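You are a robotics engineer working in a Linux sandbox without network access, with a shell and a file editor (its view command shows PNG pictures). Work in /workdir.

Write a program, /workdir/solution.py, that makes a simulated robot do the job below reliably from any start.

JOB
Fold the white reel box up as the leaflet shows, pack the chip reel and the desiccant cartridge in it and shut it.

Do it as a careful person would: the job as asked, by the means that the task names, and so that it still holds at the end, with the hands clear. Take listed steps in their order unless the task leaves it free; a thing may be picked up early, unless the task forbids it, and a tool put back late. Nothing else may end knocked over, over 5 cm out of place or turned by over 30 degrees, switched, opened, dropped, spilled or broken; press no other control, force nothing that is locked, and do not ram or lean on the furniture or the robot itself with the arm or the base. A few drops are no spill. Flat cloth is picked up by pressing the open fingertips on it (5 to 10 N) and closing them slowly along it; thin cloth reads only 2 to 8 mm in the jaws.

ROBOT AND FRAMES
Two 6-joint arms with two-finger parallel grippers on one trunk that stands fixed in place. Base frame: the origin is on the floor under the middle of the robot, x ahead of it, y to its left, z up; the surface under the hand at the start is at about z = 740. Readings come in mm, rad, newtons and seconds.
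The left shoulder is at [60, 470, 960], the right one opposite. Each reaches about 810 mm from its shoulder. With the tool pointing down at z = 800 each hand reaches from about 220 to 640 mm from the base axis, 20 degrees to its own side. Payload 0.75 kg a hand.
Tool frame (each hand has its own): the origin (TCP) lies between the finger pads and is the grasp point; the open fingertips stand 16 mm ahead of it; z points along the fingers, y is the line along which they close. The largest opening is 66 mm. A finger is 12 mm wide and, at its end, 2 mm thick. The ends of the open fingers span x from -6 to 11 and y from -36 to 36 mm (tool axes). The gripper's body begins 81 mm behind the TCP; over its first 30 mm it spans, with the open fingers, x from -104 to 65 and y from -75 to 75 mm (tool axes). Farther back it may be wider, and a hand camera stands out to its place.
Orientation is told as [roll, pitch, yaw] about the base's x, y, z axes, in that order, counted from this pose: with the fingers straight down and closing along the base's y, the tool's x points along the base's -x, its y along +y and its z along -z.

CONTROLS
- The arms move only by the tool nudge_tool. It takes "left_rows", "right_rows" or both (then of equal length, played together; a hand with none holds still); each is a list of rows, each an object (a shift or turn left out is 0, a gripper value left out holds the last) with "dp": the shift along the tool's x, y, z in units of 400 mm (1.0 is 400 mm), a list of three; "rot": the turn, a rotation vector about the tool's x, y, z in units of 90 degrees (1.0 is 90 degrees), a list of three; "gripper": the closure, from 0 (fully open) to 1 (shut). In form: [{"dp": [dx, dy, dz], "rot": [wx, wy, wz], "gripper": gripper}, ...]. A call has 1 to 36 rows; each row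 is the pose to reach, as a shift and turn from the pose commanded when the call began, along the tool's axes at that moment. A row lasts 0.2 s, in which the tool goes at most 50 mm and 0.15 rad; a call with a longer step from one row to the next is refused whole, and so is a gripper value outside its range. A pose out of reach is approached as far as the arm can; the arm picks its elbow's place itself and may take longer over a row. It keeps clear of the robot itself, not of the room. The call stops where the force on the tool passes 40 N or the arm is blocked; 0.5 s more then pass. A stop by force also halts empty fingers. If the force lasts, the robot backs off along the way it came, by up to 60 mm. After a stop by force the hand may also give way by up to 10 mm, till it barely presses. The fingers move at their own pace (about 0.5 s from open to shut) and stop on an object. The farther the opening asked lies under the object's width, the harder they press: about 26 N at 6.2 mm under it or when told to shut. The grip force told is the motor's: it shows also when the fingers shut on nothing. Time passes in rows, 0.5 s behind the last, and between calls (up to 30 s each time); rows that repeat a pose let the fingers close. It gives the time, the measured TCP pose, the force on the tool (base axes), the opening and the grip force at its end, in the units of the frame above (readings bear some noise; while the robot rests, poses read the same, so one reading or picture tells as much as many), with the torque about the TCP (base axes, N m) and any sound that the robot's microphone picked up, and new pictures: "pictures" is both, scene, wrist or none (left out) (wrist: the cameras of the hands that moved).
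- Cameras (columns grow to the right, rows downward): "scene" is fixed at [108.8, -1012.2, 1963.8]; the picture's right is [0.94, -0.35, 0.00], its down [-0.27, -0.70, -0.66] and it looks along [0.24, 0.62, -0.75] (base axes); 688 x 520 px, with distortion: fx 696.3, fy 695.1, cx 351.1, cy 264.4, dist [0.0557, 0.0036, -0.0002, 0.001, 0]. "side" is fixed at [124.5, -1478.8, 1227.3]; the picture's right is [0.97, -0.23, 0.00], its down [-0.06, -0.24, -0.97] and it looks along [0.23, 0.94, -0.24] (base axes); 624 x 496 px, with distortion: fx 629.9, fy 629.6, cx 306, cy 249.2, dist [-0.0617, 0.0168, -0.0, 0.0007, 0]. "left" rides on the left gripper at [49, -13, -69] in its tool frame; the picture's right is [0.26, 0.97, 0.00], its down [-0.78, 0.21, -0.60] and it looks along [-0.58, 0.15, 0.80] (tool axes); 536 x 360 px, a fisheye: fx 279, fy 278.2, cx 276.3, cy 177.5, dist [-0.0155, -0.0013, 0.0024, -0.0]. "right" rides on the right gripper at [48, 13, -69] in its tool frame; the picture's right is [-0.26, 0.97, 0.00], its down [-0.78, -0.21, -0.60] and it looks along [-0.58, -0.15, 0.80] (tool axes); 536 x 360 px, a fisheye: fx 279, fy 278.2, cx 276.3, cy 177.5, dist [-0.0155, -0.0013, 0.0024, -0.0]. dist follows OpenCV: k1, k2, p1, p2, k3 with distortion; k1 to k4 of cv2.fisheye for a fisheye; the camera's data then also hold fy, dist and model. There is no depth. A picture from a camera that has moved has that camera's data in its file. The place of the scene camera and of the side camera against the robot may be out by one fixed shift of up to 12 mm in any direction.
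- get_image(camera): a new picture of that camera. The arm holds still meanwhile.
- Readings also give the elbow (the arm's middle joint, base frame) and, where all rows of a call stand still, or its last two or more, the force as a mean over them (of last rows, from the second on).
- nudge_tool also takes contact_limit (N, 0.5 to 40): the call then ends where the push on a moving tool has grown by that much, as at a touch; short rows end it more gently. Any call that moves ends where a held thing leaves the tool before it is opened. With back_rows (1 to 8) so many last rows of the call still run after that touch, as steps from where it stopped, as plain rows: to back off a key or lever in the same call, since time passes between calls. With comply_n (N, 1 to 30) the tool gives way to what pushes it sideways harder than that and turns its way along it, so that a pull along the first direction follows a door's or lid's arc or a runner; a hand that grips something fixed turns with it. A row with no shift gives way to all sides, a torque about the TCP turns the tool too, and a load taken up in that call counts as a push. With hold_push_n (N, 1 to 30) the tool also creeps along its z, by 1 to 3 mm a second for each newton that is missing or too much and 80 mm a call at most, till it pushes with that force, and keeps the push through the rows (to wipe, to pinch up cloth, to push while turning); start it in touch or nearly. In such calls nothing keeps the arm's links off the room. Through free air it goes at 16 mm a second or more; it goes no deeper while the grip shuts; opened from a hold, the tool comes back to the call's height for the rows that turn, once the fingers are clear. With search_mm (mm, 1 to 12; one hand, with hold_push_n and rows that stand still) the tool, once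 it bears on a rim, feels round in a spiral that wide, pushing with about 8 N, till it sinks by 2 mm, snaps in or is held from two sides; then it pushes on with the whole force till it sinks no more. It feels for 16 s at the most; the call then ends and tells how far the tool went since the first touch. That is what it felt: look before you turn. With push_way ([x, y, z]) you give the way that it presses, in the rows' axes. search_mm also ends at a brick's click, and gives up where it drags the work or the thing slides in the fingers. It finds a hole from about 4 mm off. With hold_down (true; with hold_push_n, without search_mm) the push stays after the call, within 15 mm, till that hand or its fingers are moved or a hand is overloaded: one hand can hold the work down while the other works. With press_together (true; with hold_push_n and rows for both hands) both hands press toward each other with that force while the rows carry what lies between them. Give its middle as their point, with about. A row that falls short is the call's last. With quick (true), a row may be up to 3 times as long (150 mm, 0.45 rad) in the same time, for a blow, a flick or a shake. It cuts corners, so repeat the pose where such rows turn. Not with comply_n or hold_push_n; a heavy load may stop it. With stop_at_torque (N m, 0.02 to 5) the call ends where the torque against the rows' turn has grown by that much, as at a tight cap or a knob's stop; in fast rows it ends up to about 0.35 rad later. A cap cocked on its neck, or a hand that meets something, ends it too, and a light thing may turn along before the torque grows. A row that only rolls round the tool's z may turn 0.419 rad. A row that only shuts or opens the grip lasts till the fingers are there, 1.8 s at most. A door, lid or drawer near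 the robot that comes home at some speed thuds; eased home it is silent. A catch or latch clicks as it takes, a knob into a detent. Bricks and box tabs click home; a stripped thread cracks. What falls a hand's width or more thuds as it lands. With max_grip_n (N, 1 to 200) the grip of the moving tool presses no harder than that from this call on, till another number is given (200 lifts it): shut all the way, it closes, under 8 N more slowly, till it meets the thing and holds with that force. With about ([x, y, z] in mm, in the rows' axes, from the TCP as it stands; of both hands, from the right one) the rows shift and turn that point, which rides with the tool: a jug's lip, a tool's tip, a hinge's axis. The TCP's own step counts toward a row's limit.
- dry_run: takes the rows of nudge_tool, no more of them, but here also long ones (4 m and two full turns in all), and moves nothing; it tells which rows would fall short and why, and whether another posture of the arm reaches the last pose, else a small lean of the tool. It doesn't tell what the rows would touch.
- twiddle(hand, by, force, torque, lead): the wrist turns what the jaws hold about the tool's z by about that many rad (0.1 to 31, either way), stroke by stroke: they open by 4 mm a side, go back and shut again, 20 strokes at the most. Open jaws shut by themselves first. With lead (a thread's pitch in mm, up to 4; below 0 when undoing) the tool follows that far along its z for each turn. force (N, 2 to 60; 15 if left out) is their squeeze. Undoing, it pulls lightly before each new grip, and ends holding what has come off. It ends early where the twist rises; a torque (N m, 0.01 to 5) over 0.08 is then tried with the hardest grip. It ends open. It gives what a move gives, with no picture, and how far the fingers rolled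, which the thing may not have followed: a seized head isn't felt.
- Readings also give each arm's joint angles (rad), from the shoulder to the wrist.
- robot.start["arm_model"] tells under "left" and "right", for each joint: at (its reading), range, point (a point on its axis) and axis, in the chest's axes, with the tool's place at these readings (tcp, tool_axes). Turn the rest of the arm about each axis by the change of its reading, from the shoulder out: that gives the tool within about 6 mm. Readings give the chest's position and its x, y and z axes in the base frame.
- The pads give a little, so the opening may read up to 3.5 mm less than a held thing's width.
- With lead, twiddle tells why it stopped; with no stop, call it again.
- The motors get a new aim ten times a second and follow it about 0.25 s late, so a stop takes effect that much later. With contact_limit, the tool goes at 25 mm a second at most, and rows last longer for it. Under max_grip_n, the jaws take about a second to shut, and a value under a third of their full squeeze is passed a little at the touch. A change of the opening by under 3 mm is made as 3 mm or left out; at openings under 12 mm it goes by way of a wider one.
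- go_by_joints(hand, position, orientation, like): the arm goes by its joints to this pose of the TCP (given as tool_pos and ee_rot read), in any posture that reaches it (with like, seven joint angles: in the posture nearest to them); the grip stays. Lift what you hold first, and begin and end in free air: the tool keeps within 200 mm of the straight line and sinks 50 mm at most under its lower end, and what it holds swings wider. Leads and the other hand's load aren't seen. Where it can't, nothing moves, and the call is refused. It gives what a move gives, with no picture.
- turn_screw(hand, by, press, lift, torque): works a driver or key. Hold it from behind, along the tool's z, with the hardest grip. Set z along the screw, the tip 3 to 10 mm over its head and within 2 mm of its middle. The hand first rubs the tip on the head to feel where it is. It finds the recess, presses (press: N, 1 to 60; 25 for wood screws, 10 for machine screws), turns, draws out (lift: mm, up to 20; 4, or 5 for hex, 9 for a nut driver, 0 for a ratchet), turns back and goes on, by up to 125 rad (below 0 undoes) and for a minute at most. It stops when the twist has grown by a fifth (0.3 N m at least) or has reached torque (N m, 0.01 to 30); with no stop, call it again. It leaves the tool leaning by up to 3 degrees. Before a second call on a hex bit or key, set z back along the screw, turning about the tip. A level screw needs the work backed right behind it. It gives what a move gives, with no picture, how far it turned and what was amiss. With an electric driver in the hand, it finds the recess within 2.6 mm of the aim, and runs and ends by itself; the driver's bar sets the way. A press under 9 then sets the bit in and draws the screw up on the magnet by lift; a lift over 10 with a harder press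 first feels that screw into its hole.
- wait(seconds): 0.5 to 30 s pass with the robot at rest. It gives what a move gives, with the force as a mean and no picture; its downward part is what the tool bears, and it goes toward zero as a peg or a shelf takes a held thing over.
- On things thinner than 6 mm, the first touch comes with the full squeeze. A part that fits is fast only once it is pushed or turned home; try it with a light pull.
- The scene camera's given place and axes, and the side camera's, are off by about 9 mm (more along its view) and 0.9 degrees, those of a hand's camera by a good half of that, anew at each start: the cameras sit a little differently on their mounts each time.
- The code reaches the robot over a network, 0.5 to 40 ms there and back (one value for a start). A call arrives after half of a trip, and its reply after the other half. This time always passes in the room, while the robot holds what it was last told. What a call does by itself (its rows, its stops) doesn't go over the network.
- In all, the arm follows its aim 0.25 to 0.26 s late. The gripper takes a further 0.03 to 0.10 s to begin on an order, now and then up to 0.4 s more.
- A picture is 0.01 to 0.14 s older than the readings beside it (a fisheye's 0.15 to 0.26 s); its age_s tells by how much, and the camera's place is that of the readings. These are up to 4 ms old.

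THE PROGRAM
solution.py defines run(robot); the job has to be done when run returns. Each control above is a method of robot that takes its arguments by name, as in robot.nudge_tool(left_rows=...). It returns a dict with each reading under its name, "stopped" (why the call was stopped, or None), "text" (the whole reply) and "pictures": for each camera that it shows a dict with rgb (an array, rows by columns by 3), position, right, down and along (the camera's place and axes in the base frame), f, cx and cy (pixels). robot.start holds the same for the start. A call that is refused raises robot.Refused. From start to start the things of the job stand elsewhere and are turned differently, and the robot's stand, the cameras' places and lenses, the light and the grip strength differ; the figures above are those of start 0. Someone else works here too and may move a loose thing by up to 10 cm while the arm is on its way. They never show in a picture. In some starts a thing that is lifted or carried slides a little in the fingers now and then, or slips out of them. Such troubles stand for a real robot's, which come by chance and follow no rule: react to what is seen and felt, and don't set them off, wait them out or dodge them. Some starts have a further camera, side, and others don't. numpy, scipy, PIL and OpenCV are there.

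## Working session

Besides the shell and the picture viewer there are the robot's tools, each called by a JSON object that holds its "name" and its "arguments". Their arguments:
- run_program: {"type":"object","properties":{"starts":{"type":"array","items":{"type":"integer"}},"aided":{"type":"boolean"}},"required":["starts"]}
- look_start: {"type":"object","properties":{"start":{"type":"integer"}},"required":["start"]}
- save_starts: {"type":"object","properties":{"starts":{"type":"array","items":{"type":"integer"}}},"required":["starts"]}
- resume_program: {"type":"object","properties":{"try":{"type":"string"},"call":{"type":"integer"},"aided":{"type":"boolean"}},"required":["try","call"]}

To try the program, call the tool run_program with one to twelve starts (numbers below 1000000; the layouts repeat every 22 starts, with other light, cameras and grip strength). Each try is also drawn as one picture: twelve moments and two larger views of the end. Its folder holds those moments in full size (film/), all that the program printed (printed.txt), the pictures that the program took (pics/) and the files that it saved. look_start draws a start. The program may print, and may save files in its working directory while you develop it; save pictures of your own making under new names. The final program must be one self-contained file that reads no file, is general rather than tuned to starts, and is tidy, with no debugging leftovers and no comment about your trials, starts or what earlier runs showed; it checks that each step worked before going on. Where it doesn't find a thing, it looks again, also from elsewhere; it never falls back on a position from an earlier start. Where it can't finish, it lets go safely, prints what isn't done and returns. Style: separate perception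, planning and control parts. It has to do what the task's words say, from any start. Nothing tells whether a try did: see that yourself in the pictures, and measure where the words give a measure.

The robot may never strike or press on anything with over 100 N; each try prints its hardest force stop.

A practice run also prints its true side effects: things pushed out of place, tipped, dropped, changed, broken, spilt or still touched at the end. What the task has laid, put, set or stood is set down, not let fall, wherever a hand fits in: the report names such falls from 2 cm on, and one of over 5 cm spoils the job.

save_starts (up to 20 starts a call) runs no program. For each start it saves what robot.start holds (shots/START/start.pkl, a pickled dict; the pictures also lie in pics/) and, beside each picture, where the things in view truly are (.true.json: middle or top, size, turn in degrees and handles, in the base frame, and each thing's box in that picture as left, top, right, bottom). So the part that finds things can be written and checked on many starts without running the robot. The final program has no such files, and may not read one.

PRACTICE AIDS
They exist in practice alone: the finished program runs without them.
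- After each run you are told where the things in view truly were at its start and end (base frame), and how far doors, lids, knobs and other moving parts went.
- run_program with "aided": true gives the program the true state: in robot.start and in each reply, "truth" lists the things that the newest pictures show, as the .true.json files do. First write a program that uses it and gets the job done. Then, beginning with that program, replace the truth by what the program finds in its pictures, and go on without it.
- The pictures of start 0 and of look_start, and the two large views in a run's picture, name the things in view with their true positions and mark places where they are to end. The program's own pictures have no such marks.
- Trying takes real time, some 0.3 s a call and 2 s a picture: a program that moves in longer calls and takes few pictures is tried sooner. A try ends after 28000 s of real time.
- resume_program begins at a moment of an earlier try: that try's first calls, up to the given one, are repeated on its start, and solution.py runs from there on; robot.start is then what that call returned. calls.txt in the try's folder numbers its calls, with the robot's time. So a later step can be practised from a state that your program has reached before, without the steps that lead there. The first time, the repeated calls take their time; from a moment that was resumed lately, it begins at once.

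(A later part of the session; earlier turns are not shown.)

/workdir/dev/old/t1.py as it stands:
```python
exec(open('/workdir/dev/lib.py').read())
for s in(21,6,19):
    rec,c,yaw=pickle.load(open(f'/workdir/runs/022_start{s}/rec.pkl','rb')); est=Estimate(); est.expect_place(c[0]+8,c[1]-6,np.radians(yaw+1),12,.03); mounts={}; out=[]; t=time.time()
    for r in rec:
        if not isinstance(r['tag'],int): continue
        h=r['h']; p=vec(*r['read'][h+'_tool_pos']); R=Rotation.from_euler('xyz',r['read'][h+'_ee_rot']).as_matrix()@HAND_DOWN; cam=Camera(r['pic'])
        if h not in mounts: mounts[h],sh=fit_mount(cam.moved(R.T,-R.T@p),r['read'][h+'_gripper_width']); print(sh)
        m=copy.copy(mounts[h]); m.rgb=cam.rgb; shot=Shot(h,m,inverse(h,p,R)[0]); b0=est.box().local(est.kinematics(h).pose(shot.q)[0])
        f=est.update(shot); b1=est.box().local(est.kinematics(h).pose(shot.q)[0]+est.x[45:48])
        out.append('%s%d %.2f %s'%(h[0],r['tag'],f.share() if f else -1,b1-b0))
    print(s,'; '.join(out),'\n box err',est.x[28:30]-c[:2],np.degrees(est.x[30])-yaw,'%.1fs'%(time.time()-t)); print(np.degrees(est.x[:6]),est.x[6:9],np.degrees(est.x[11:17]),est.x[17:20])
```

{"name": "run_program", "arguments": {"starts": [0,1,4,18,21,5,6,7], "aided": true}}

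```text
start 0: the program ran to its end; ended at 2124 s after 826 calls; force stops 3, the hardest at 40 N; side effects: none; picture: runs/100_start0/film.png
truly, at the start (base frame, mm): white reel box middle [437.0, -51.0, 741.0], turned 13.0 degrees; chip reel middle [527.0, -387.0, 835.0], turned 13.0 degrees; white reel box inside top [436.0, -50.0, 743.0], turned 13.0 degrees; desiccant cartridge middle [558.0, 379.0, 748.0], turned 62.0 degrees; white reel box back wall middle [406.0, 82.0, 741.0], turned to -0.0 degrees (shut 90.0, open 0.0); white reel box left back ear middle [277.0, 52.0, 741.0], turned to 0.0 degrees (shut 90.0, open 0.0); white reel box lid middle [376.0, 211.0, 741.0], turned to 0.0 degrees (shut 90.0, open 0.0); white reel box left lid wing middle [256.0, 187.0, 741.0], turned to 0.0 degrees (shut 90.0, open 0.0); white reel box right back ear middle [535.0, 112.0, 741.0], turned to 0.0 degrees (shut 90.0, open 0.0); white reel box right lid wing middle [494.0, 242.0, 741.0], turned to 0.0 degrees (shut 90.0, open 0.0); white reel box left side middle [308.0, -81.0, 741.0], turned to 0.0 degrees (shut 90.0, open 0.0); white reel box lid flap middle [347.0, 335.0, 741.0], turned to 0.0 degrees (shut 90.0, open 0.0); white reel box right side middle [566.0, -22.0, 741.0], turned to 0.0 degrees (shut 90.0, open 0.0); white reel box front wall middle [468.0, -185.0, 741.0], turned to -0.0 degrees (shut 90.0, open 0.0); white reel box left front ear middle [339.0, -215.0, 741.0], turned to 0.0 degrees (shut 90.0, open 0.0)
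truly, at the end (base frame, mm): white reel box middle [442.0, -75.0, 741.0], turned -6.0 degrees; chip reel middle [438.0, -69.0, 752.0], turned -50.0 degrees; white reel box inside top [442.0, -73.0, 743.0], turned -6.0 degrees; desiccant cartridge middle [435.0, -65.0, 770.0], turned -66.0 degrees; white reel box lid flap middle [467.0, 186.0, 969.0], turned to 58.8 degrees (shut 90.0, open 0.0); white reel box left lid wing middle [355.0, 132.0, 876.0], turned to 77.2 degrees (shut 90.0, open 0.0); white reel box lid middle [463.0, 136.0, 862.0], turned to 17.8 degrees (shut 90.0, open 0.0); white reel box wall top middle [431.0, -183.0, 793.0], turned to 86.7 degrees (shut 90.0, open 0.0); reel holder middle [526.0, -388.0, 761.0], turned -77.0 degrees; white reel box front wall middle [431.0, -186.0, 767.0], turned to 89.4 degrees (shut 90.0, open 0.0); white reel box inner wall middle [432.0, -179.0, 768.0], turned to 92.5 degrees (shut 90.0, open 0.0); white reel box left front ear middle [354.0, -175.0, 768.0], turned to 89.6 degrees (shut 90.0, open 0.0); white reel box right front ear middle [508.0, -190.0, 767.0], turned to 89.6 degrees (shut 90.0, open 0.0); white reel box right lid wing middle [562.0, 111.0, 876.0], turned to 91.6 degrees (shut 90.0, open 0.0); white reel box left side middle [335.0, -64.0, 767.0], turned to 89.0 degrees (shut 90.0, open 0.0); white reel box right side middle [548.0, -85.0, 767.0], turned to 89.1 degrees (shut 90.0, open 0.0)
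truly, parts that move: white reel box back wall turns from 90 (shut) to 0 (open) degrees: -0 at the start, -3.5 to 91.2 on the way, 38.3 at the end; white reel box left back ear turns from 90 (shut) to 0 (open) degrees: 0 at the start, -49 to 146.7 on the way, 86.9 at the end; white reel box lid turns from 90 (shut) to 0 (open) degrees: 0 at the start, -3.8 to 40.6 on the way, 17.8 at the end; white reel box left lid wing turns from 90 (shut) to 0 (open) degrees: 0 at the start, 0 to 151.3 on the way, 77.2 at the end; white reel box right back ear turns from 90 (shut) to 0 (open) degrees: 0 at the start, -27.9 to 154.5 on the way, 90.8 at the end; white reel box right lid wing turns from 90 (shut) to 0 (open) degrees: 0 at the start, 0 to 153.5 on the way, 91.6 at the end; white reel box left side turns from 90 (shut) to 0 (open) degrees: 0 at the start, 0 to 151.9 on the way, 89 at the end; white reel box lid flap turns from 90 (shut) to 0 (open) degrees: 0 at the start, -0.1 to 125.7 on the way, 58.8 at the end
shutting the lid: stopped in row 5 (left hand): the force on the tool passed its limit at 40 N (the readings are from after the stop); the commanded pose is now the measured one
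shutting the lid: stopped in row 4 (left hand): the force on the tool passed its limit at 40 N (the readings are from after the stop); the commanded pose is now the measured one
shutting the lid: stopped in row 6 (left hand): the force on the tool passed its limit at 40 N (the readings are from after the stop); the commanded pose is now the measured one
step 8

start 1: the program ran to its end; ended at 2098 s after 839 calls; force stops 4, the hardest at 40 N; side effects: none; picture: runs/100_start1/film.png
truly, at the start (base frame, mm): white reel box middle [397.0, -148.0, 741.0], turned 12.0 degrees; chip reel middle [391.0, -429.0, 835.0], turned 30.0 degrees; white reel box inside top [396.0, -146.0, 743.0], turned 12.0 degrees; desiccant cartridge middle [569.0, 283.0, 748.0], turned -124.0 degrees; white reel box back wall middle [368.0, -14.0, 741.0], turned to -0.0 degrees (shut 90.0, open 0.0); white reel box lid middle [341.0, 115.0, 741.0], turned to 0.0 degrees (shut 90.0, open 0.0); white reel box left back ear middle [239.0, -42.0, 741.0], turned to 0.0 degrees (shut 90.0, open 0.0); white reel box left lid wing middle [220.0, 93.0, 741.0], turned to 0.0 degrees (shut 90.0, open 0.0); white reel box right back ear middle [497.0, 13.0, 741.0], turned to 0.0 degrees (shut 90.0, open 0.0); reel holder middle [390.0, -430.0, 761.0], turned -60.0 degrees; white reel box right lid wing middle [460.0, 144.0, 741.0], turned to 0.0 degrees (shut 90.0, open 0.0); white reel box inner wall middle [437.0, -338.0, 741.0], turned to 0.0 degrees (shut 90.0, open 0.0); white reel box wall top middle [431.0, -311.0, 741.0], turned to -0.0 degrees (shut 90.0, open 0.0); white reel box front wall middle [425.0, -282.0, 741.0], turned to -0.0 degrees (shut 90.0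, open 0.0); white reel box left side middle [267.0, -176.0, 741.0], turned to 0.0 degrees (shut 90.0, open 0.0); white reel box left front ear middle [296.0, -310.0, 741.0], turned to 0.0 degrees (shut 90.0, open 0.0)
truly, at the end (base frame, mm): white reel box middle [543.0, 390.0, 741.0], turned -27.0 degrees; chip reel middle [551.0, 371.0, 752.0], turned -83.0 degrees; white reel box inside top [544.0, 392.0, 743.0], turned -27.0 degrees; desiccant cartridge middle [433.0, 362.0, 760.0], turned 63.0 degrees; white reel box wall top middle [494.0, 293.0, 793.0], turned to 87.3 degrees (shut 90.0, open 0.0); white reel box left front ear middle [425.0, 329.0, 767.0], turned to 89.6 degrees (shut 90.0, open 0.0); white reel box left side middle [448.0, 439.0, 767.0], turned to 89.1 degrees (shut 90.0, open 0.0); reel holder middle [390.0, -430.0, 761.0], turned -60.0 degrees; white reel box inner wall middle [496.0, 297.0, 768.0], turned to 91.9 degrees (shut 90.0, open 0.0); white reel box front wall middle [493.0, 290.0, 767.0], turned to 89.5 degrees (shut 90.0, open 0.0); white reel box left back ear middle [523.0, 524.0, 767.0], turned to 85.4 degrees (shut 90.0, open 0.0); white reel box right front ear middle [563.0, 259.0, 767.0], turned to 89.6 degrees (shut 90.0, open 0.0); white reel box right side middle [638.0, 342.0, 767.0], turned to 90.7 degrees (shut 90.0, open 0.0); white reel box back wall middle [605.0, 513.0, 743.0], turned to 4.0 degrees (shut 90.0, open 0.0); white reel box right back ear middle [662.0, 452.0, 767.0], turned to 88.1 degrees (shut 90.0, open 0.0); white reel box left lid wing middle [568.0, 674.0, 792.0], turned to 77.6 degrees (shut 90.0, open 0.0)
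truly, parts that move: white reel box back wall turns from 90 (shut) to 0 (open) degrees: -0 at the start, -3.6 to 91 on the way, 4 at the end; white reel box lid turns from 90 (shut) to 0 (open) degrees: 0 at the start, -5.2 to 40.7 on the way, 21.8 at the end; white reel box left back ear turns from 90 (shut) to 0 (open) degrees: 0 at the start, -23.3 to 143.9 on the way, 85.4 at the end; white reel box left lid wing turns from 90 (shut) to 0 (open) degrees: 0 at the start, 0 to 151.8 on the way, 77.6 at the end; white reel box right back ear turns from 90 (shut) to 0 (open) degrees: 0 at the start, -27.9 to 148.9 on the way, 88.1 at the end; white reel box right lid wing turns from 90 (shut) to 0 (open) degrees: 0 at the start, 0 to 146.9 on the way, 87.5 at the end; white reel box inner wall turns from 90 (shut) to 0 (open) degrees: 0 at the start, 0 to 100.4 on the way, 91.9 at the end; white reel box wall top turns from 90 (shut) to 0 (open) degrees: -0 at the start, -0.1 to 98.6 on the way, 87.3 at the end
rolling the front wall in: a pose was out of reach
shutting the lid: stopped in row 6 (left hand): the force on the tool passed its limit at 40 N (the readings are from after the stop); the commanded pose is now the measured one
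shutting the lid: stopped in row 3 (left hand): the force on the tool passed its limit at 40 N (the readings are from after the stop); the commanded pose is now the measured one
shutting the lid: stopped in row 4 (left hand): the force on the tool passed its limit at 40 N (the readings are from after the stop); the commanded pose is now the measured one
shutting the lid: stopped in row 6 (left hand): the force on the tool passed its limit at 40 N (the readings are from after the stop); the commanded pose is now the measured one
step 8

start 4: the program ran to its end; ended at 1431 s after 578 calls; force stops 1, the hardest at 40 N; side effects: none; picture: runs/100_start4/film.png
truly, at the start (base frame, mm): white reel box middle [366.0, -94.0, 741.0], turned -5.0 degrees; chip reel middle [580.0, -347.0, 835.0], turned 1.0 degrees; white reel box inside top [367.0, -92.0, 743.0], turned -5.0 degrees; desiccant cartridge middle [557.0, 426.0, 748.0], turned -124.0 degrees; white reel box lid middle [390.0, 174.0, 741.0], turned to 0.0 degrees (shut 90.0, open 0.0); white reel box back wall middle [378.0, 43.0, 741.0], turned to -0.0 degrees (shut 90.0, open 0.0); white reel box right lid wing middle [512.0, 167.0, 741.0], turned to 0.0 degrees (shut 90.0, open 0.0); white reel box left lid wing middle [268.0, 188.0, 741.0], turned to 0.0 degrees (shut 90.0, open 0.0); white reel box lid flap middle [401.0, 301.0, 741.0], turned to 0.0 degrees (shut 90.0, open 0.0); white reel box right back ear middle [510.0, 31.0, 741.0], turned to 0.0 degrees (shut 90.0, open 0.0); white reel box left back ear middle [247.0, 54.0, 741.0], turned to 0.0 degrees (shut 90.0, open 0.0); white reel box right side middle [498.0, -105.0, 741.0], turned to 0.0 degrees (shut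 90.0, open 0.0); white reel box left side middle [235.0, -83.0, 741.0], turned to 0.0 degrees (shut 90.0, open 0.0); box leaflet middle [707.0, 17.0, 873.0], turned -90.0 degrees; white reel box front wall middle [355.0, -231.0, 741.0], turned to -0.0 degrees (shut 90.0, open 0.0)
truly, at the end (base frame, mm): white reel box middle [408.0, -123.0, 741.0], turned 3.0 degrees; chip reel middle [580.0, -347.0, 835.0], turned 1.0 degrees; white reel box inside top [408.0, -121.0, 743.0], turned 3.0 degrees; desiccant cartridge middle [579.0, 543.0, 748.0], turned -180.0 degrees; white reel box lid flap middle [390.0, 178.0, 941.0], turned to 57.3 degrees (shut 90.0, open 0.0); white reel box wall top middle [414.0, -231.0, 793.0], turned to 88.7 degrees (shut 90.0, open 0.0); white reel box front wall middle [414.0, -234.0, 767.0], turned to 89.4 degrees (shut 90.0, open 0.0); white reel box inner wall middle [414.0, -227.0, 768.0], turned to 90.5 degrees (shut 90.0, open 0.0); white reel box left front ear middle [337.0, -235.0, 767.0], turned to 89.6 degrees (shut 90.0, open 0.0); white reel box lid middle [395.0, 106.0, 846.0], turned to 8.4 degrees (shut 90.0, open 0.0); white reel box right front ear middle [490.0, -226.0, 766.0], turned to 89.6 degrees (shut 90.0, open 0.0); white reel box right lid wing middle [497.0, 100.0, 863.0], turned to 90.6 degrees (shut 90.0, open 0.0); white reel box left lid wing middle [289.0, 89.0, 863.0], turned to 78.6 degrees (shut 90.0, open 0.0); reel holder middle [579.0, -347.0, 761.0], turned -89.0 degrees; white reel box left side middle [301.0, -129.0, 767.0], turned to 90.2 degrees (shut 90.0, open 0.0); white reel box right side middle [513.0, -117.0, 767.0], turned to 91.1 degrees (shut 90.0, open 0.0)
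truly, parts that move: white reel box lid turns from 90 (shut) to 0 (open) degrees: 0 at the start, -5.2 to 23.4 on the way, 8.4 at the end; white reel box back wall turns from 90 (shut) to 0 (open) degrees: -0 at the start, -3.6 to 90.5 on the way, 35.9 at the end; white reel box right lid wing turns from 90 (shut) to 0 (open) degrees: 0 at the start, 0 to 151.8 on the way, 90.6 at the end; white reel box left lid wing turns from 90 (shut) to 0 (open) degrees: 0 at the start, 0 to 147.9 on the way, 78.6 at the end; white reel box lid flap turns from 90 (shut) to 0 (open) degrees: 0 at the start, 0 to 124.2 on the way, 57.3 at the end; white reel box right back ear turns from 90 (shut) to 0 (open) degrees: 0 at the start, -66.6 to 150.6 on the way, 89.3 at the end; white reel box left back ear turns from 90 (shut) to 0 (open) degrees: 0 at the start, -51.5 to 146.4 on the way, 86.7 at the end; white reel box right side turns from 90 (shut) to 0 (open) degrees: 0 at the start, 0 to 157.1 on the way, 91.1 at the end
folding side-: stopped in row 5 (left hand): the force on the tool passed its limit at 40 N (the readings are from after the stop); the commanded pose is now the measured one
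step 5
way:1090 < go:2049 < shot_from:2086 < inspect:2143 < <lambda>:2640 < attempt:2435 < achieve:2440 < fold_back:2516 < trial:2702 <run_path>.Unreachable: no clear way for the right hand

start 18: the program ran to its end; ended at 1099 s after 542 calls; force stops 0; side effects: none; picture: runs/100_start18/film.png
truly, at the start (base frame, mm): white reel box middle [375.0, -74.0, 741.0], turned 16.0 degrees; chip reel middle [496.0, -401.0, 835.0], turned -27.0 degrees; white reel box inside top [375.0, -72.0, 743.0], turned 16.0 degrees; desiccant cartridge middle [462.0, 386.0, 748.0], turned -176.0 degrees; white reel box back wall middle [338.0, 58.0, 741.0], turned to -0.0 degrees (shut 90.0, open 0.0); white reel box inner wall middle [429.0, -261.0, 741.0], turned to 0.0 degrees (shut 90.0, open 0.0); white reel box wall top middle [421.0, -233.0, 741.0], turned to -0.0 degrees (shut 90.0, open 0.0); white reel box front wall middle [413.0, -206.0, 741.0], turned to -0.0 degrees (shut 90.0, open 0.0); white reel box lid middle [301.0, 185.0, 741.0], turned to 0.0 degrees (shut 90.0, open 0.0); white reel box right back ear middle [465.0, 94.0, 741.0], turned to 0.0 degrees (shut 90.0, open 0.0); white reel box left front ear middle [286.0, -242.0, 741.0], turned to 0.0 degrees (shut 90.0, open 0.0); white reel box left back ear middle [211.0, 22.0, 741.0], turned to 0.0 degrees (shut 90.0, open 0.0); white reel box right lid wing middle [418.0, 222.0, 741.0], turned to 0.0 degrees (shut 90.0, open 0.0); reel holder middle [494.0, -400.0, 761.0], turned -117.0 degrees; white reel box left lid wing middle [183.0, 155.0, 741.0], turned to 0.0 degrees (shut 90.0, open 0.0); white reel box right front ear middle [540.0, -169.0, 741.0], turned to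 -0.0 degrees (shut 90.0, open 0.0)
truly, at the end (base frame, mm): white reel box middle [401.0, -45.0, 742.0], turned 12.0 degrees; chip reel middle [496.0, -401.0, 835.0], turned -27.0 degrees; white reel box inside top [400.0, -43.0, 743.0], turned 12.0 degrees; desiccant cartridge middle [450.0, 559.0, 748.0], turned -180.0 degrees; white reel box lid flap middle [321.0, 344.0, 742.0], turned to 0.5 degrees (shut 90.0, open 0.0); reel holder middle [494.0, -400.0, 761.0], turned -117.0 degrees; white reel box inner wall middle [440.0, -236.0, 742.0], turned to 0.0 degrees (shut 90.0, open 0.0); white reel box right lid wing middle [466.0, 247.0, 742.0], turned to 1.4 degrees (shut 90.0, open 0.0); white reel box lid middle [347.0, 219.0, 741.0], turned to 0.0 degrees (shut 90.0, open 0.0); white reel box left front ear middle [301.0, -206.0, 750.0], turned to -0.4 degrees (shut 90.0, open 0.0); white reel box wall top middle [434.0, -208.0, 742.0], turned to -0.0 degrees (shut 90.0, open 0.0); white reel box front wall middle [428.0, -180.0, 742.0], turned to 0.7 degrees (shut 90.0, open 0.0); white reel box left lid wing middle [226.0, 198.0, 742.0], turned to 0.0 degrees (shut 90.0, open 0.0); white reel box right front ear middle [558.0, -153.0, 744.0], turned to 0.2 degrees (shut 90.0, open 0.0); white reel box back wall middle [373.0, 89.0, 741.0], turned to -0.0 degrees (shut 90.0, open 0.0); white reel box right back ear middle [503.0, 115.0, 744.0], turned to 0.0 degrees (shut 90.0, open 0.0)
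truly, parts that move: white reel box back wall turns from 90 (shut) to 0 (open) degrees: -0 at the start, -0 to 7.6 on the way, -0 at the end; white reel box inner wall turns from 90 (shut) to 0 (open) degrees: 0 at the start, 0 to 0.1 on the way, 0 at the end; white reel box wall top turns from 90 (shut) to 0 (open) degrees: -0 at the start, -0 to 0.1 on the way, -0 at the end; white reel box front wall turns from 90 (shut) to 0 (open) degrees: -0 at the start, -0 to 0.8 on the way, 0.7 at the end; white reel box lid turns from 90 (shut) to 0 (open) degrees: 0 at the start, -0.2 to 0 on the way, 0 at the end; white reel box right back ear turns from 90 (shut) to 0 (open) degrees: 0 at the start, 0 to 0.1 on the way, 0 at the end; white reel box left front ear turns from 90 (shut) to 0 (open) degrees: 0 at the start, -0.4 to 0.1 on the way, -0.4 at the end; white reel box left back ear turns from 90 (shut) to 0 (open) degrees: 0 at the start, -0.4 to 0 on the way, -0.4 at the end
folding side+: the hands cannot reach the box
folding side+: the hands cannot reach the box
step 1
achieve:2442 < stand_up:2455 < fold_sides:2468 < trial:2702 <run_path>.Failure: folding side+ did not work

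start 21: the program ran to its end; ended at 1408 s after 590 calls; force stops 5, the hardest at 44 N; side effects: none; picture: runs/100_start21/film.png
truly, at the start (base frame, mm): white reel box middle [413.0, 59.0, 741.0], turned -3.0 degrees; chip reel middle [475.0, -314.0, 835.0], turned 34.0 degrees; white reel box inside top [413.0, 61.0, 743.0], turned -3.0 degrees; desiccant cartridge middle [449.0, 547.0, 748.0], turned 65.0 degrees; white reel box lid middle [427.0, 328.0, 741.0], turned to 0.0 degrees (shut 90.0, open 0.0); white reel box back wall middle [420.0, 196.0, 741.0], turned to -0.0 degrees (shut 90.0, open 0.0); white reel box left lid wing middle [305.0, 338.0, 741.0], turned to 0.0 degrees (shut 90.0, open 0.0); white reel box right lid wing middle [550.0, 325.0, 741.0], turned to 0.0 degrees (shut 90.0, open 0.0); white reel box left back ear middle [288.0, 203.0, 741.0], turned to 0.0 degrees (shut 90.0, open 0.0); white reel box right back ear middle [552.0, 189.0, 741.0], turned to 0.0 degrees (shut 90.0, open 0.0); white reel box lid flap middle [434.0, 456.0, 741.0], turned to 0.0 degrees (shut 90.0, open 0.0); white reel box left side middle [281.0, 66.0, 741.0], turned to 0.0 degrees (shut 90.0, open 0.0); white reel box right side middle [545.0, 52.0, 741.0], turned to 0.0 degrees (shut 90.0, open 0.0); box leaflet middle [778.0, 120.0, 873.0], turned -81.0 degrees; white reel box front wall middle [405.0, -78.0, 741.0], turned to -0.0 degrees (shut 90.0, open 0.0)
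truly, at the end (base frame, mm): white reel box middle [429.0, 4.0, 742.0], turned -13.0 degrees; chip reel middle [475.0, -314.0, 835.0], turned 34.0 degrees; white reel box inside top [429.0, 6.0, 743.0], turned -13.0 degrees; desiccant cartridge middle [449.0, 547.0, 748.0], turned 65.0 degrees; reel holder middle [473.0, -315.0, 761.0], turned -56.0 degrees; white reel box left lid wing middle [370.0, 297.0, 742.0], turned to 1.2 degrees (shut 90.0, open 0.0); white reel box lid flap middle [517.0, 391.0, 742.0], turned to 0.1 degrees (shut 90.0, open 0.0); white reel box inner wall middle [399.0, -126.0, 811.0], turned to 6.4 degrees (shut 90.0, open 0.0); white reel box lid middle [489.0, 266.0, 741.0], turned to 0.0 degrees (shut 90.0, open 0.0); white reel box wall top middle [397.0, -135.0, 785.0], turned to 52.0 degrees (shut 90.0, open 0.0); white reel box left back ear middle [375.0, 130.0, 769.0], turned to 84.1 degrees (shut 90.0, open 0.0); white reel box front wall middle [400.0, -121.0, 761.0], turned to 51.1 degrees (shut 90.0, open 0.0); white reel box right front ear middle [479.0, -118.0, 766.0], turned to 91.1 degrees (shut 90.0, open 0.0); white reel box back wall middle [459.0, 138.0, 741.0], turned to -0.0 degrees (shut 90.0, open 0.0); white reel box right lid wing middle [609.0, 243.0, 742.0], turned to 1.2 degrees (shut 90.0, open 0.0); white reel box left front ear middle [327.0, -85.0, 769.0], turned to 88.3 degrees (shut 90.0, open 0.0)
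truly, parts that move: white reel box lid turns from 90 (shut) to 0 (open) degrees: 0 at the start, -0.3 to 0.7 on the way, 0 at the end; white reel box back wall turns from 90 (shut) to 0 (open) degrees: -0 at the start, -3.6 to 9.8 on the way, -0 at the end; white reel box left lid wing turns from 90 (shut) to 0 (open) degrees: 0 at the start, 0 to 1.4 on the way, 1.2 at the end; white reel box right lid wing turns from 90 (shut) to 0 (open) degrees: 0 at the start, 0 to 3.1 on the way, 1.2 at the end; white reel box left back ear turns from 90 (shut) to 0 (open) degrees: 0 at the start, -17.3 to 143.4 on the way, 84.1 at the end; white reel box right back ear turns from 90 (shut) to 0 (open) degrees: 0 at the start, -63.8 to 148.3 on the way, 87 at the end; white reel box lid flap turns from 90 (shut) to 0 (open) degrees: 0 at the start, 0 to 0.1 on the way, 0.1 at the end; white reel box left side turns from 90 (shut) to 0 (open) degrees: 0 at the start, 0 to 142.3 on the way, 85.2 at the end
rolling the front wall in: stopped in row 3 (right hand): the force on the tool passed its limit at 40 N (the readings are from after the stop); the commanded pose is now the measured one
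rolling the front wall in: stopped in row 4 (right hand): the force on the tool passed its limit at 42 N (the readings are from after the stop); the commanded pose is now the measured one
rolling the front wall in: stopped in row 3 (right hand): the force on the tool passed its limit at 40 N (the readings are from after the stop); the commanded pose is now the measured one
rolling the front wall in: stopped in row 3 (right hand): the force on the tool passed its limit at 44 N (the readings are from after the stop); the commanded pose is now the measured one
rolling the front wall in: a pose was out of reach
rolling the front wall in: stopped in row 3 (right hand): the force on the tool passed its limit at 40 N (the readings are from after the stop); the commanded pose is now the measured one
step 3
achieve:2442 < fold_front:2493 < trial:2702 <run_path>.Failure: rolling the front wall in did not work

start 5: the program ran to its end; ended at 1554 s after 674 calls; force stops 7, the hardest at 73 N; side effects: none; picture: runs/100_start5/film.png
truly, at the start (base frame, mm): white reel box middle [474.0, -44.0, 741.0], turned 18.0 degrees; chip reel middle [617.0, -295.0, 835.0], turned 28.0 degrees; white reel box inside top [473.0, -43.0, 743.0], turned 18.0 degrees; desiccant cartridge middle [329.0, 446.0, 748.0], turned -167.0 degrees; white reel box left side middle [348.0, -85.0, 741.0], turned to 0.0 degrees (shut 90.0, open 0.0); white reel box left front ear middle [391.0, -216.0, 741.0], turned to 0.0 degrees (shut 90.0, open 0.0); white reel box left lid wing middle [272.0, 177.0, 741.0], turned to 0.0 degrees (shut 90.0, open 0.0); white reel box left back ear middle [305.0, 45.0, 741.0], turned to 0.0 degrees (shut 90.0, open 0.0); white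 reel box lid middle [390.0, 212.0, 741.0], turned to 0.0 degrees (shut 90.0, open 0.0); white reel box back wall middle [431.0, 86.0, 741.0], turned to -0.0 degrees (shut 90.0, open 0.0); white reel box front wall middle [516.0, -175.0, 741.0], turned to -0.0 degrees (shut 90.0, open 0.0); white reel box wall top middle [525.0, -202.0, 741.0], turned to -0.0 degrees (shut 90.0, open 0.0); white reel box lid flap middle [350.0, 333.0, 741.0], turned to 0.0 degrees (shut 90.0, open 0.0); white reel box inner wall middle [534.0, -229.0, 741.0], turned to 0.0 degrees (shut 90.0, open 0.0); white reel box right lid wing middle [505.0, 253.0, 741.0], turned to 0.0 degrees (shut 90.0, open 0.0); white reel box right back ear middle [556.0, 127.0, 741.0], turned to 0.0 degrees (shut 90.0, open 0.0)
truly, at the end (base frame, mm): white reel box middle [410.0, -134.0, 742.0], turned -3.0 degrees; chip reel middle [617.0, -295.0, 835.0], turned 28.0 degrees; white reel box inside top [410.0, -132.0, 743.0], turned -3.0 degrees; desiccant cartridge middle [322.0, 560.0, 748.0], turned 180.0 degrees; white reel box inner wall middle [402.0, -260.0, 791.0], turned to 60.3 degrees (shut 90.0, open 0.0); white reel box wall top middle [401.0, -284.0, 778.0], turned to 55.7 degrees (shut 90.0, open 0.0); white reel box front wall middle [402.0, -265.0, 758.0], turned to 40.8 degrees (shut 90.0, open 0.0); white reel box left front ear middle [326.0, -239.0, 767.0], turned to 87.5 degrees (shut 90.0, open 0.0); white reel box right front ear middle [481.0, -248.0, 768.0], turned to 87.2 degrees (shut 90.0, open 0.0); white reel box lid flap middle [433.0, 262.0, 742.0], turned to -0.0 degrees (shut 90.0, open 0.0); white reel box left lid wing middle [323.0, 144.0, 762.0], turned to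 88.3 degrees (shut 90.0, open 0.0); white reel box left side middle [304.0, -128.0, 767.0], turned to 90.9 degrees (shut 90.0, open 0.0); reel holder middle [615.0, -296.0, 761.0], turned -62.0 degrees; white reel box lid middle [426.0, 135.0, 742.0], turned to 0.0 degrees (shut 90.0, open 0.0); white reel box right side middle [516.0, -141.0, 767.0], turned to 89.0 degrees (shut 90.0, open 0.0); white reel box right lid wing middle [527.0, 132.0, 762.0], turned to 92.1 degrees (shut 90.0, open 0.0)
truly, parts that move: white reel box left side turns from 90 (shut) to 0 (open) degrees: 0 at the start, 0 to 151.8 on the way, 90.9 at the end; white reel box left front ear turns from 90 (shut) to 0 (open) degrees: 0 at the start, -48.7 to 148.7 on the way, 87.5 at the end; white reel box left lid wing turns from 90 (shut) to 0 (open) degrees: 0 at the start, 0 to 148.1 on the way, 88.3 at the end; white reel box left back ear turns from 90 (shut) to 0 (open) degrees: 0 at the start, -48.6 to 141.4 on the way, 83.3 at the end; white reel box lid turns from 90 (shut) to 0 (open) degrees: 0 at the start, -2.2 to 4.3 on the way, 0 at the end; white reel box back wall turns from 90 (shut) to 0 (open) degrees: -0 at the start, -3.7 to 11.2 on the way, -0 at the end; white reel box front wall turns from 90 (shut) to 0 (open) degrees: -0 at the start, -0 to 90.9 on the way, 40.8 at the end; white reel box wall top turns from 90 (shut) to 0 (open) degrees: -0 at the start, -0 to 98.5 on the way, 55.7 at the end
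folding flap: stopped in row 4 (right hand): the force on the tool passed its limit at 73 N (the readings are from after the stop); the commanded pose is now the measured one
folding flap: stopped in row 4 (right hand): the force on the tool passed its limit at 65 N (the readings are from after the stop); the commanded pose is now the measured one
folding flap: stopped in row 4 (right hand): the force on the tool passed its limit at 59 N (the readings are from after the stop); the commanded pose is now the measured one
folding flap: stopped in row 4 (right hand): the force on the tool passed its limit at 63 N (the readings are from after the stop); the commanded pose is now the measured one
folding flap: stopped in row 4 (right hand): the force on the tool passed its limit at 71 N (the readings are from after the stop); the commanded pose is now the measured one
folding flap: stopped in row 4 (right hand): the force on the tool passed its limit at 62 N (the readings are from after the stop); the commanded pose is now the measured one
folding flap: stopped in row 4 (right hand): the force on the tool passed its limit at 67 N (the readings are from after the stop); the commanded pose is now the measured one
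step 4
achieve:2442 < stand_up:2455 < fold_lid:2502 < trial:2702 <run_path>.Failure: folding flap did not work

start 6: the program ran to its end; ended at 1914 s after 766 calls; force stops 5, the hardest at 47 N; side effects: none; picture: runs/100_start6/film.png
truly, at the start (base frame, mm): white reel box middle [459.0, -12.0, 741.0], turned -5.0 degrees; chip reel middle [393.0, -392.0, 835.0], turned -12.0 degrees; white reel box inside top [459.0, -11.0, 743.0], turned -5.0 degrees; desiccant cartridge middle [471.0, 480.0, 748.0], turned 122.0 degrees; white reel box left back ear middle [341.0, 136.0, 741.0], turned to 0.0 degrees (shut 90.0, open 0.0); white reel box left lid wing middle [363.0, 271.0, 741.0], turned to 0.0 degrees (shut 90.0, open 0.0); white reel box back wall middle [472.0, 124.0, 741.0], turned to -0.0 degrees (shut 90.0, open 0.0); white reel box lid middle [485.0, 256.0, 741.0], turned to 0.0 degrees (shut 90.0, open 0.0); white reel box left side middle [327.0, 0.0, 741.0], turned to 0.0 degrees (shut 90.0, open 0.0); white reel box left front ear middle [315.0, -137.0, 741.0], turned to 0.0 degrees (shut 90.0, open 0.0); white reel box front wall middle [446.0, -149.0, 741.0], turned to -0.0 degrees (shut 90.0, open 0.0); white reel box wall top middle [443.0, -178.0, 741.0], turned to -0.0 degrees (shut 90.0, open 0.0); white reel box inner wall middle [441.0, -206.0, 741.0], turned to 0.0 degrees (shut 90.0, open 0.0); white reel box lid flap middle [497.0, 383.0, 741.0], turned to 0.0 degrees (shut 90.0, open 0.0); white reel box right back ear middle [603.0, 111.0, 741.0], turned to 0.0 degrees (shut 90.0, open 0.0); white reel box right lid wing middle [607.0, 247.0, 741.0], turned to 0.0 degrees (shut 90.0, open 0.0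)
truly, at the end (base frame, mm): white reel box middle [455.0, -52.0, 741.0], turned -6.0 degrees; chip reel middle [451.0, -49.0, 752.0], turned -52.0 degrees; white reel box inside top [455.0, -50.0, 743.0], turned -6.0 degrees; desiccant cartridge middle [450.0, -52.0, 770.0], turned -97.0 degrees; reel holder middle [392.0, -392.0, 761.0], turned -102.0 degrees; white reel box wall top middle [445.0, -160.0, 792.0], turned to 92.6 degrees (shut 90.0, open 0.0); white reel box lid middle [467.0, 64.0, 886.0], turned to 50.9 degrees (shut 90.0, open 0.0); white reel box lid flap middle [462.0, 19.0, 994.0], turned to 61.6 degrees (shut 90.0, open 0.0); white reel box left lid wing middle [363.0, 54.0, 884.0], turned to 88.1 degrees (shut 90.0, open 0.0); white reel box front wall middle [444.0, -163.0, 767.0], turned to 89.5 degrees (shut 90.0, open 0.0); white reel box left front ear middle [368.0, -152.0, 767.0], turned to 89.6 degrees (shut 90.0, open 0.0); white reel box inner wall middle [445.0, -156.0, 767.0], turned to 86.6 degrees (shut 90.0, open 0.0); white reel box right front ear middle [521.0, -167.0, 767.0], turned to 89.6 degrees (shut 90.0, open 0.0); white reel box right lid wing middle [567.0, 34.0, 884.0], turned to 88.1 degrees (shut 90.0, open 0.0); white reel box left back ear middle [388.0, 65.0, 767.0], turned to 87.3 degrees (shut 90.0, open 0.0); white reel box back wall middle [468.0, 75.0, 762.0], turned to 52.9 degrees (shut 90.0, open 0.0)
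truly, parts that move: white reel box left back ear turns from 90 (shut) to 0 (open) degrees: 0 at the start, -9.9 to 141.9 on the way, 87.3 at the end; white reel box left lid wing turns from 90 (shut) to 0 (open) degrees: 0 at the start, 0 to 156.5 on the way, 88.1 at the end; white reel box back wall turns from 90 (shut) to 0 (open) degrees: -0 at the start, -3.6 to 90.5 on the way, 52.9 at the end; white reel box lid turns from 90 (shut) to 0 (open) degrees: 0 at the start, -5.7 to 82 on the way, 50.9 at the end; white reel box left side turns from 90 (shut) to 0 (open) degrees: 0 at the start, 0 to 139.4 on the way, 90 at the end; white reel box left front ear turns from 90 (shut) to 0 (open) degrees: 0 at the start, -10 to 145.1 on the way, 89.6 at the end; white reel box front wall turns from 90 (shut) to 0 (open) degrees: -0 at the start, -0 to 91.6 on the way, 89.5 at the end; white reel box wall top turns from 90 (shut) to 0 (open) degrees: -0 at the start, -0 to 98.2 on the way, 92.6 at the end
shutting the lid: stopped in row 13 (right hand): the force on the tool passed its limit at 47 N (the readings are from after the stop); the commanded pose is now the measured one
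shutting the lid: stopped in row 24 (left hand): the force on the tool passed its limit at 41 N (the readings are from after the stop); the commanded pose is now the measured one
shutting the lid: stopped in row 23 (left hand): the force on the tool passed its limit at 46 N (the readings are from after the stop); the commanded pose is now the measured one
shutting the lid: stopped in row 23 (left hand): the force on the tool passed its limit at 43 N (the readings are from after the stop); the commanded pose is now the measured one
shutting the lid: stopped in row 24 (left hand): the force on the tool passed its limit at 44 N (the readings are from after the stop); the commanded pose is now the measured one
step 8
achieve:2442 < shut:2545 < trial:2702 <run_path>.Failure: shutting the lid did not work

start 7: the program ran to its end; ended at 1551 s after 628 calls; force stops 1, the hardest at 48 N; side effects: none; picture: runs/100_start7/film.png
truly, at the start (base frame, mm): white reel box middle [426.0, -142.0, 741.0], turned -9.0 degrees; chip reel middle [424.0, -453.0, 835.0], turned -19.0 degrees; white reel box inside top [426.0, -140.0, 743.0], turned -9.0 degrees; desiccant cartridge middle [624.0, 326.0, 748.0], turned -29.0 degrees; white reel box front wall middle [405.0, -277.0, 741.0], turned to -0.0 degrees (shut 90.0, open 0.0); white reel box wall top middle [401.0, -306.0, 741.0], turned to -0.0 degrees (shut 90.0, open 0.0); white reel box inner wall middle [396.0, -334.0, 741.0], turned to 0.0 degrees (shut 90.0, open 0.0); white reel box left back ear middle [316.0, 14.0, 741.0], turned to 0.0 degrees (shut 90.0, open 0.0); white reel box back wall middle [447.0, -6.0, 741.0], turned to -0.0 degrees (shut 90.0, open 0.0); white reel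 box left lid wing middle [347.0, 147.0, 741.0], turned to 0.0 degrees (shut 90.0, open 0.0); white reel box right front ear middle [535.0, -298.0, 741.0], turned to 0.0 degrees (shut 90.0, open 0.0); white reel box left front ear middle [275.0, -257.0, 741.0], turned to 0.0 degrees (shut 90.0, open 0.0); reel holder middle [422.0, -453.0, 761.0], turned -109.0 degrees; white reel box lid middle [467.0, 124.0, 741.0], turned to 0.0 degrees (shut 90.0, open 0.0); white reel box left side middle [295.0, -122.0, 741.0], turned to 0.0 degrees (shut 90.0, open 0.0); white reel box right side middle [557.0, -162.0, 741.0], turned to 0.0 degrees (shut 90.0, open 0.0)
truly, at the end (base frame, mm): white reel box middle [414.0, -131.0, 741.0], turned 3.0 degrees; chip reel middle [424.0, -453.0, 835.0], turned -19.0 degrees; white reel box inside top [414.0, -130.0, 743.0], turned 3.0 degrees; desiccant cartridge middle [576.0, 519.0, 748.0], turned 1.0 degrees; white reel box lid flap middle [392.0, 242.0, 824.0], turned to 58.5 degrees (shut 90.0, open 0.0); white reel box lid middle [398.0, 133.0, 777.0], turned to 5.5 degrees (shut 90.0, open 0.0); white reel box left lid wing middle [294.0, 125.0, 797.0], turned to 84.1 degrees (shut 90.0, open 0.0); white reel box right lid wing middle [501.0, 138.0, 797.0], turned to 88.4 degrees (shut 90.0, open 0.0); white reel box back wall middle [406.0, 5.0, 746.0], turned to 9.2 degrees (shut 90.0, open 0.0); white reel box left back ear middle [329.0, -25.0, 767.0], turned to 84.2 degrees (shut 90.0, open 0.0); white reel box wall top middle [420.0, -240.0, 793.0], turned to 87.9 degrees (shut 90.0, open 0.0); white reel box right back ear middle [485.0, -17.0, 766.0], turned to 86.9 degrees (shut 90.0, open 0.0); reel holder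 middle [422.0, -453.0, 761.0], turned -109.0 degrees; white reel box front wall middle [421.0, -243.0, 767.0], turned to 89.4 degrees (shut 90.0, open 0.0); white reel box left front ear middle [343.0, -244.0, 767.0], turned to 89.6 degrees (shut 90.0, open 0.0); white reel box inner wall middle [420.0, -236.0, 768.0], turned to 91.3 degrees (shut 90.0, open 0.0)
truly, parts that move: white reel box front wall turns from 90 (shut) to 0 (open) degrees: -0 at the start, -0 to 90.7 on the way, 89.4 at the end; white reel box wall top turns from 90 (shut) to 0 (open) degrees: -0 at the start, -0.1 to 97.8 on the way, 87.9 at the end; white reel box inner wall turns from 90 (shut) to 0 (open) degrees: 0 at the start, 0 to 100.5 on the way, 91.3 at the end; white reel box left back ear turns from 90 (shut) to 0 (open) degrees: 0 at the start, -17.4 to 143.1 on the way, 84.2 at the end; white reel box back wall turns from 90 (shut) to 0 (open) degrees: -0 at the start, -3.6 to 90.5 on the way, 9.2 at the end; white reel box left lid wing turns from 90 (shut) to 0 (open) degrees: 0 at the start, 0 to 157.2 on the way, 84.1 at the end; white reel box right front ear turns from 90 (shut) to 0 (open) degrees: 0 at the start, -55.7 to 142.9 on the way, 89.6 at the end; white reel box left front ear turns from 90 (shut) to 0 (open) degrees: 0 at the start, -17.4 to 144.8 on the way, 89.6 at the end
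raising the back wall: stopped in row 9 (left hand): the force on the tool passed its limit at 48 N (the readings are from after the stop); the commanded pose is now the measured one
step 5
way:1090 < go:2049 < shot_from:2086 < inspect:2143 < <lambda>:2640 < attempt:2435 < achieve:2440 < fold_back:2516 < trial:2702 <run_path>.Unreachable: no clear way for the left hand
```

```bash
cd /workdir; for s in 0 1 6; do python3 dev/lg.py "100_start$s" 330 2000; done
```

```text
===== 100_start0
#354 carry to 392 -10 -5
#354 curl {0.47 r f-1s0} => 46/47 30/29 3/1
#386 fold side+ 97 {0.73 r a-85f1s12l14}
#399 tuck {0.31 r f1s12} => 50/51 51/55 63/58
#424 tuck {0.34 r f1s12} <c> <c> => 90/89 85/79 94/99 E(-1,-3,-0)
#444 seat_tabs {1.00 r f1l0 E(-1,-3,-0)} => 89/89 85/89 94/90
#454 tilt wing+ {0.68 r a-20f-1s-15} => 10/9 => {1.00 r a0f1s0}
#472 carry to 405 -130 -4
#472 fold wing+ 149 12 {0.56 l a280f-1s-24l8} => 91/91
#502 tilt wing- {0.62 r a-20f-1s0} => 9/9
#520 fold wing- 149 12 {0.27 l a280f1s0l14} => 89/90
#541 tilt flap {0.38 r a0f-1s15} => 8/8
#559 fold flap 124 0 {0.62 l a0f1s0l14} => 64/62 => bE+=83/82? => bE-=87/86?
#585 raise_lid {0.35 l a-40f1s0} => back=16/26? lid=24/6 OFF lid 24/6 r99:X l100:X => bE+=83/83? OFF fE+ 83/90 => bE-=86/86? => OFF back 17/27 {1.00 r a0f1s0}
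#642 carry to 410 -10 -12
#642 ear bE+ 147 {0.71 l h0l20f-1} => 88/88? => {1.00 r a0f1s0}
#671 carry to 428 -35 17
#671 tilt back r118:X {0.07 r a-60f-1s0 E(0,-6,-0)} => 7/8 lid=7/5
#698 raise_lid l121:0.56 {0.35 l a40f1s0} => back=34/35 lid=10/8 l122:X => r124:X => r126:0.56 {1.00 r a0f-1s0}
#722 carry to 400 -35 0
#739 take reel fit(0,-2,-0 q0.45)
#744 lay right reel => => in box [-0 0] [ 0. 2. 12.] fit(-0,1,0 q0.52)
#754 take cartridge fit(-2,1,0 q0.74)
#759 lay left cartridge => => in box [-2 2] [-3. 4. 30.] fit(-3,3,-59 q0.77)
#767 close_lid {0.79 r l26} <STOP l5 force> !!40N => 13/15
#785 close_lid {0.76 r l26} <STOP l4 force> !!40N => 14/16
#803 close_lid {0.76 r l26} r137:X <STOP l6 force> !!40N => 90/17 E(-1,11,-0) OFF fE- 82/90 OFF lid 90/18 OFF flap 86/59
END #826 cpu169 s
===== 100_start1
#339 fold side+ 97 {0.69 r a-85f1s12l14}
#352 tuck {0.34 r f1s0} <c> <c> => 90/89 85/80 94/99
#373 seat_tabs {1.00 r f1l0} => 89/89 85/89 94/89 => {1.00 r a0f1s0}
#383 carry to 405 -130 -4
#383 tilt wing+ r67:0.55 {0.61 r a-20f-1s0} => 11/10
#410 fold wing+ 149 12 {0.36 l a280f-1s-24l8} => 88/87
#430 tilt wing- {0.63 r a-20f-1s0} => 8/9
#448 fold wing- 149 12 {0.36 l a280f1s0l14} => 89/90
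#469 tilt flap {0.27 r a0f-1s15} => 8/8
#487 fold flap 124 0 {0.61 l a0f1s0l14} => 60/60 => bE+=88/87? => bE-=80/78?
#513 ear bE- 147 {0.90 l h315l10f-1} => 86/85?
#533 raise_lid {0.35 l a-40f1s0} => back=18/26? lid=20/6 OFF lid 20/6 r91:X l92:X => bE+=88/88? => bE-=85/85?
#590 tilt back r103:X {0.01 r a-20f-1s0 E(0,-9,0)} => 8/12? lid=12/6
#608 raise_lid {0.35 l a-40f1s0} => back=35/36? lid=10/8 l107:X
#632 take reel fit(1,1,-0 q0.40)
#637 lay right reel => r110:X => in box [-7. 8] [-7. 9. 12.] fit(-7,8,0 q0.66)
#651 nudge_reel 135 11 3 {1.00 r h135f1} => r113:X => in box [-1 2] [-2. 3. 12.] fit(-1,2,-0 q0.66) => {1.00 r a0f1s0}
#666 carry to 400 -10 -0
#675 take cartridge fit(-3,4,0 q0.75)
#680 lay left cartridge => => fit(-0,10,-0 q0.07) => in box [-0 -0] [-1. 1. 30.] fit(-0,-0,-89 q0.75)
#692 close_lid {0.68 r l26} <STOP l6 force> !!40N => 12/14
#710 close_lid {0.66 r l26} <STOP l3 force> !!40N => 13/16
#728 close_lid {0.67 r l26} <STOP l4 force> !!40N => 14/16
#746 close_lid {0.68 r l26} r127:X <STOP l6 force> !!40N => 84/21? E(4,-2,0) OFF fE+ 83/90 OFF fE- 82/90 OFF back 93/4 r128:X l129:X
END #839 cpu178 s
===== 100_start6
#342 tuck {0.42 r f1s0 E(4,2,-0)} <c> <c> => 90/89 85/80 94/99
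#363 seat_tabs {1.00 r f1l0} => 89/89 85/89 94/90
#373 tilt wing+ {0.65 r a-20f-1s-15} => 9/7 => {1.00 r a0f1s0}
#391 carry to 405 -130 -4
#391 fold wing+ 149 12 {0.55 l a280f-1s-24l8} => 90/90
#421 tilt wing- {0.62 r a-20f-1s0} => 11/10
#439 fold wing- 149 12 {0.32 l a280f1s0l14} => 81/81
#460 fold wing- 153 12 {0.32 l a280f1s0l14} => 93/93
#481 tilt flap {0.35 r a0f-1s15} => 7/8
#499 fold flap 124 0 {0.73 l a0f1s0l14} => 62/61 => bE+=87/87? => bE-=84/83?
#525 raise_lid {0.35 l a-40f1s0} => back=15/26? lid=25/6 OFF lid 25/6 r88:X l89:X => bE+=87/87? => bE-=83/83?
#582 tilt back r100:X {0.04 r a-60f1s0 E(0,-8,0)} => 0/8? lid=18/5
#600 raise_lid {0.35 l a-40f1s0} => back=36/36? lid=8/8 l104:X
#624 take reel fit(-1,-2,0 q0.39)
#629 lay right reel => => in box [ 4 -4] [ 4. -3. 12.] fit(5,-4,0 q0.55)
#639 nudge_reel 315 6 -3 {1.00 r h315f1} => => in box [-1 2] [-2. 3. 12.] fit(-1,2,0 q0.58) => {1.00 r a0f1s0}
#650 carry to 400 -10 -0
#659 take cartridge fit(2,-2,0 q0.76)
#664 lay left cartridge => => in box [-0 -4] [ 0. -4. 30.] fit(-1,-4,89 q0.76)
#672 close_lid {0.76 r l26} <STOP r13 force> !!47N => 44/48 OFF lid 44/48
#698 close_lid {0.73 r l26} <STOP l24 force> !!41N => 48/50
#715 close_lid {0.74 r l26} <STOP l23 force> !!46N => 49/50
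#732 close_lid {0.75 r l26} <STOP l23 force> !!43N => 49/50
#749 close_lid {0.78 r l26} <STOP l24 force> !!44N => 49/50
END #766 cpu116 s
```

```bash
cd /workdir && cat dev/tx.py; python3 dev/tx.py 100_start0 585 606; python3 dev/tx.py 100_start0 767 782; cat dev/t1.py dev/slow.py dev/pk
```

```text
# usage: tx.py RUN_startN from to [hand]: the readings of calls, in the box's frame
import sys,re,pickle,numpy as np
d='/workdir/runs/'+sys.argv[1]; lo,hi=int(sys.argv[2]),int(sys.argv[3]); h=sys.argv[4] if len(sys.argv)>4 else 'right'
for b in re.split(r'\n(?=#\d+ )','\n'+open(d+'/texts.txt').read())[1:]:
    n=int(re.match(r'#(\d+)',b)[1])
    if lo<=n<=hi and 'nudge' in b.split('\n')[0]:
        g=lambda k:(re.search(k+r':? ?(\[[^\]]*\]|[-\d.]+)',b) or [0,''])[1]
        print(n,b.split('\n')[0].split(' ',2)[2].replace('_rows','').replace("'",''),'w',g(h+'_gripper_width'),'p',g(h+'_tool_pos'),'F',g(h+'_ft_force'),'click'*b.count('click'),(re.search(r'stopped in row \d+|held thing',b) or [''])[0])
585 {left: 25} w 65.5 p [390.0, -374.2, 1075.9] F [8.6, 0.3, 1.6]  
586 {right: 20} w 65.5 p [368.1, -174.3, 795.3] F [1.3, 0.7, 3.2]  
587 {left: 12} w 65.5 p [368.3, -174.2, 795.1] F [0.6, 1.0, 3.1]  
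590 {right: 4} w 65.1 p [367.4, -175.3, 760.3] F [-3.7, -4.2, 13.4]  
591 {right: 1} w 65.1 p [367.4, -175.3, 760.2] F [1.2, -0.4, 15.8]  
594 {left: 2} w 65.1 p [367.5, -175.3, 760.2] F [1.2, 0.2, 15.2]  
595 {left: 32} w 65.1 p [367.4, -175.2, 760.2] F [0.7, 1.3, 16.3]  
596 {left: 18} w 65.1 p [367.5, -175.2, 760.2] F [1.2, -0.3, 17.1]  
597 {left: 4} w 65.1 p [367.5, -175.2, 760.2] F [0.6, 0.1, 17.2]  
598 {left: 36} w 65.1 p [367.5, -175.2, 760.2] F [0.4, 0.1, 16.1]  
599 {left: 8} w 65.1 p [367.5, -175.2, 760.2] F [1.4, 0.2, 16.6]  
601 {left: 22} w 65.1 p [367.6, -175.2, 760.2] F [0.0, -0.1, 16.2]  
602 {right: 3} w 65.5 p [367.9, -174.7, 796.2] F [1.1, 0.8, -5.8]  
603 {left: 13} w 65.5 p [368.0, -174.7, 796.3] F [-0.1, 0.6, -5.2]  
604 {right: 20} w 65.5 p [390.4, -372.6, 1077.4] F [3.1, -0.1, -3.6]  
605 {right: 19} w 65.5 p [317.2, 63.0, 853.0] F [-3.1, -8.5, 2.7]  
767 {left: 25} w 65.9 p [390.6, -374.9, 1076.6] F [7.9, -0.1, 3.5]  
768 {left: 13} w 65.9 p [390.6, -374.9, 1076.6] F [8.1, 0.6, 3.3]  
769 {right: 10} w 65.9 p [404.4, -181.9, 813.6] F [1.3, 0.7, 2.5]  
772 {right: 2} w 49.9 p [404.1, -181.9, 813.0] F [3.7, 1.2, -0.3]  
773 {right: 6} w 49.9 p [406.2, -158.4, 789.3] F [-5.3, -3.2, 4.4]  
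774 {left: 36} w 49.9 p [406.3, -158.4, 789.3] F [-5.0, -4.3, 3.4]  
775 {left: 5} w 49.9 p [414.5, -168.1, 788.2] F [0.5, -0.9, 0.5]  stopped in row 5
776 {left: 10} w 49.9 p [414.7, -168.4, 788.2] F [-0.2, -0.2, -0.2]  
777 {right: 10} w 65.9 p [415.4, -203.2, 842.8] F [6.9, 3.3, -5.8]  
778 {left: 13} w 65.9 p [415.2, -203.3, 842.8] F [6.6, 2.6, -6.3]  
780 {right: 9} w 65.9 p [387.5, -372.9, 1081.0] F [0.5, 0.7, -4.4]  
782 {left: 27} w 65.9 p [387.7, -374.3, 1081.8] F [-5.3, -1.6, -3.0]  
SLOW=('raise_path',); SHOW=('back','lid','back ear+','back ear-')
def trial(robot,job):
    DEV['job']=job; job.raise_lid()
# logs the true angles after each aim of the working hand
SHOW=globals().get('SHOW',('front','top','inner'))
def peek(job,tag=''):
    r=DEV['robot']; r.get_image(camera='scene')
    if any(TN[n] not in r.new for n in SHOW): r.get_image(camera=DEV.get('hand','right'))
    h=DEV.get('hand','right'); rd=job.rig.reading
    print(tag,' '.join('%.0f%s'%(r.T[TN[n]]['now'],'') for n in SHOW),'at',job.box.local(job.rig.actual(h).point)[1:].round(),'lag',(job.rig.lag(h)@job.box.R).round(),'w%.0f'%job.rig.width(h),'F',np.round(rd[h+'_ft_force']),np.round(rd[other(h)+'_ft_force']),'c%d'%job.rig.clicks,file=open('peek.txt','a'))
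@wrapped(Rig,'move')
def _(old,s,hand,*aims,**k):
    if not DEV.get('slow') or hand!=DEV['hand']: return old(s,hand,*aims,**k)
    for i,a in enumerate(aims): old(s,hand,a,**k); peek(DEV['job'],str(i))
@wrapped(Worker,'begin')
def _(old,s,step,*a,**k):
    DEV['slow']=False; p,st=old(s,step,*a,**k); DEV['slow']=p.way.path.func.__name__ in SLOW; DEV['hand']=p.hand; return p,st
class Done(Exception): pass
@wrapped(Worker,'end')
def _(old,s,plan):
    was=DEV.get('slow'); DEV['slow']=False; old(s,plan)
    if was: peek(s,'end'); raise Done()
#!/bin/bash
cat $(ls -d /workdir/runs/* | tail -1)/peek.txt | sed 's/\. / /g; s/\.\]/]/g; s/  */ /g; s/\[ /[/g' | head -${1:-30}
```

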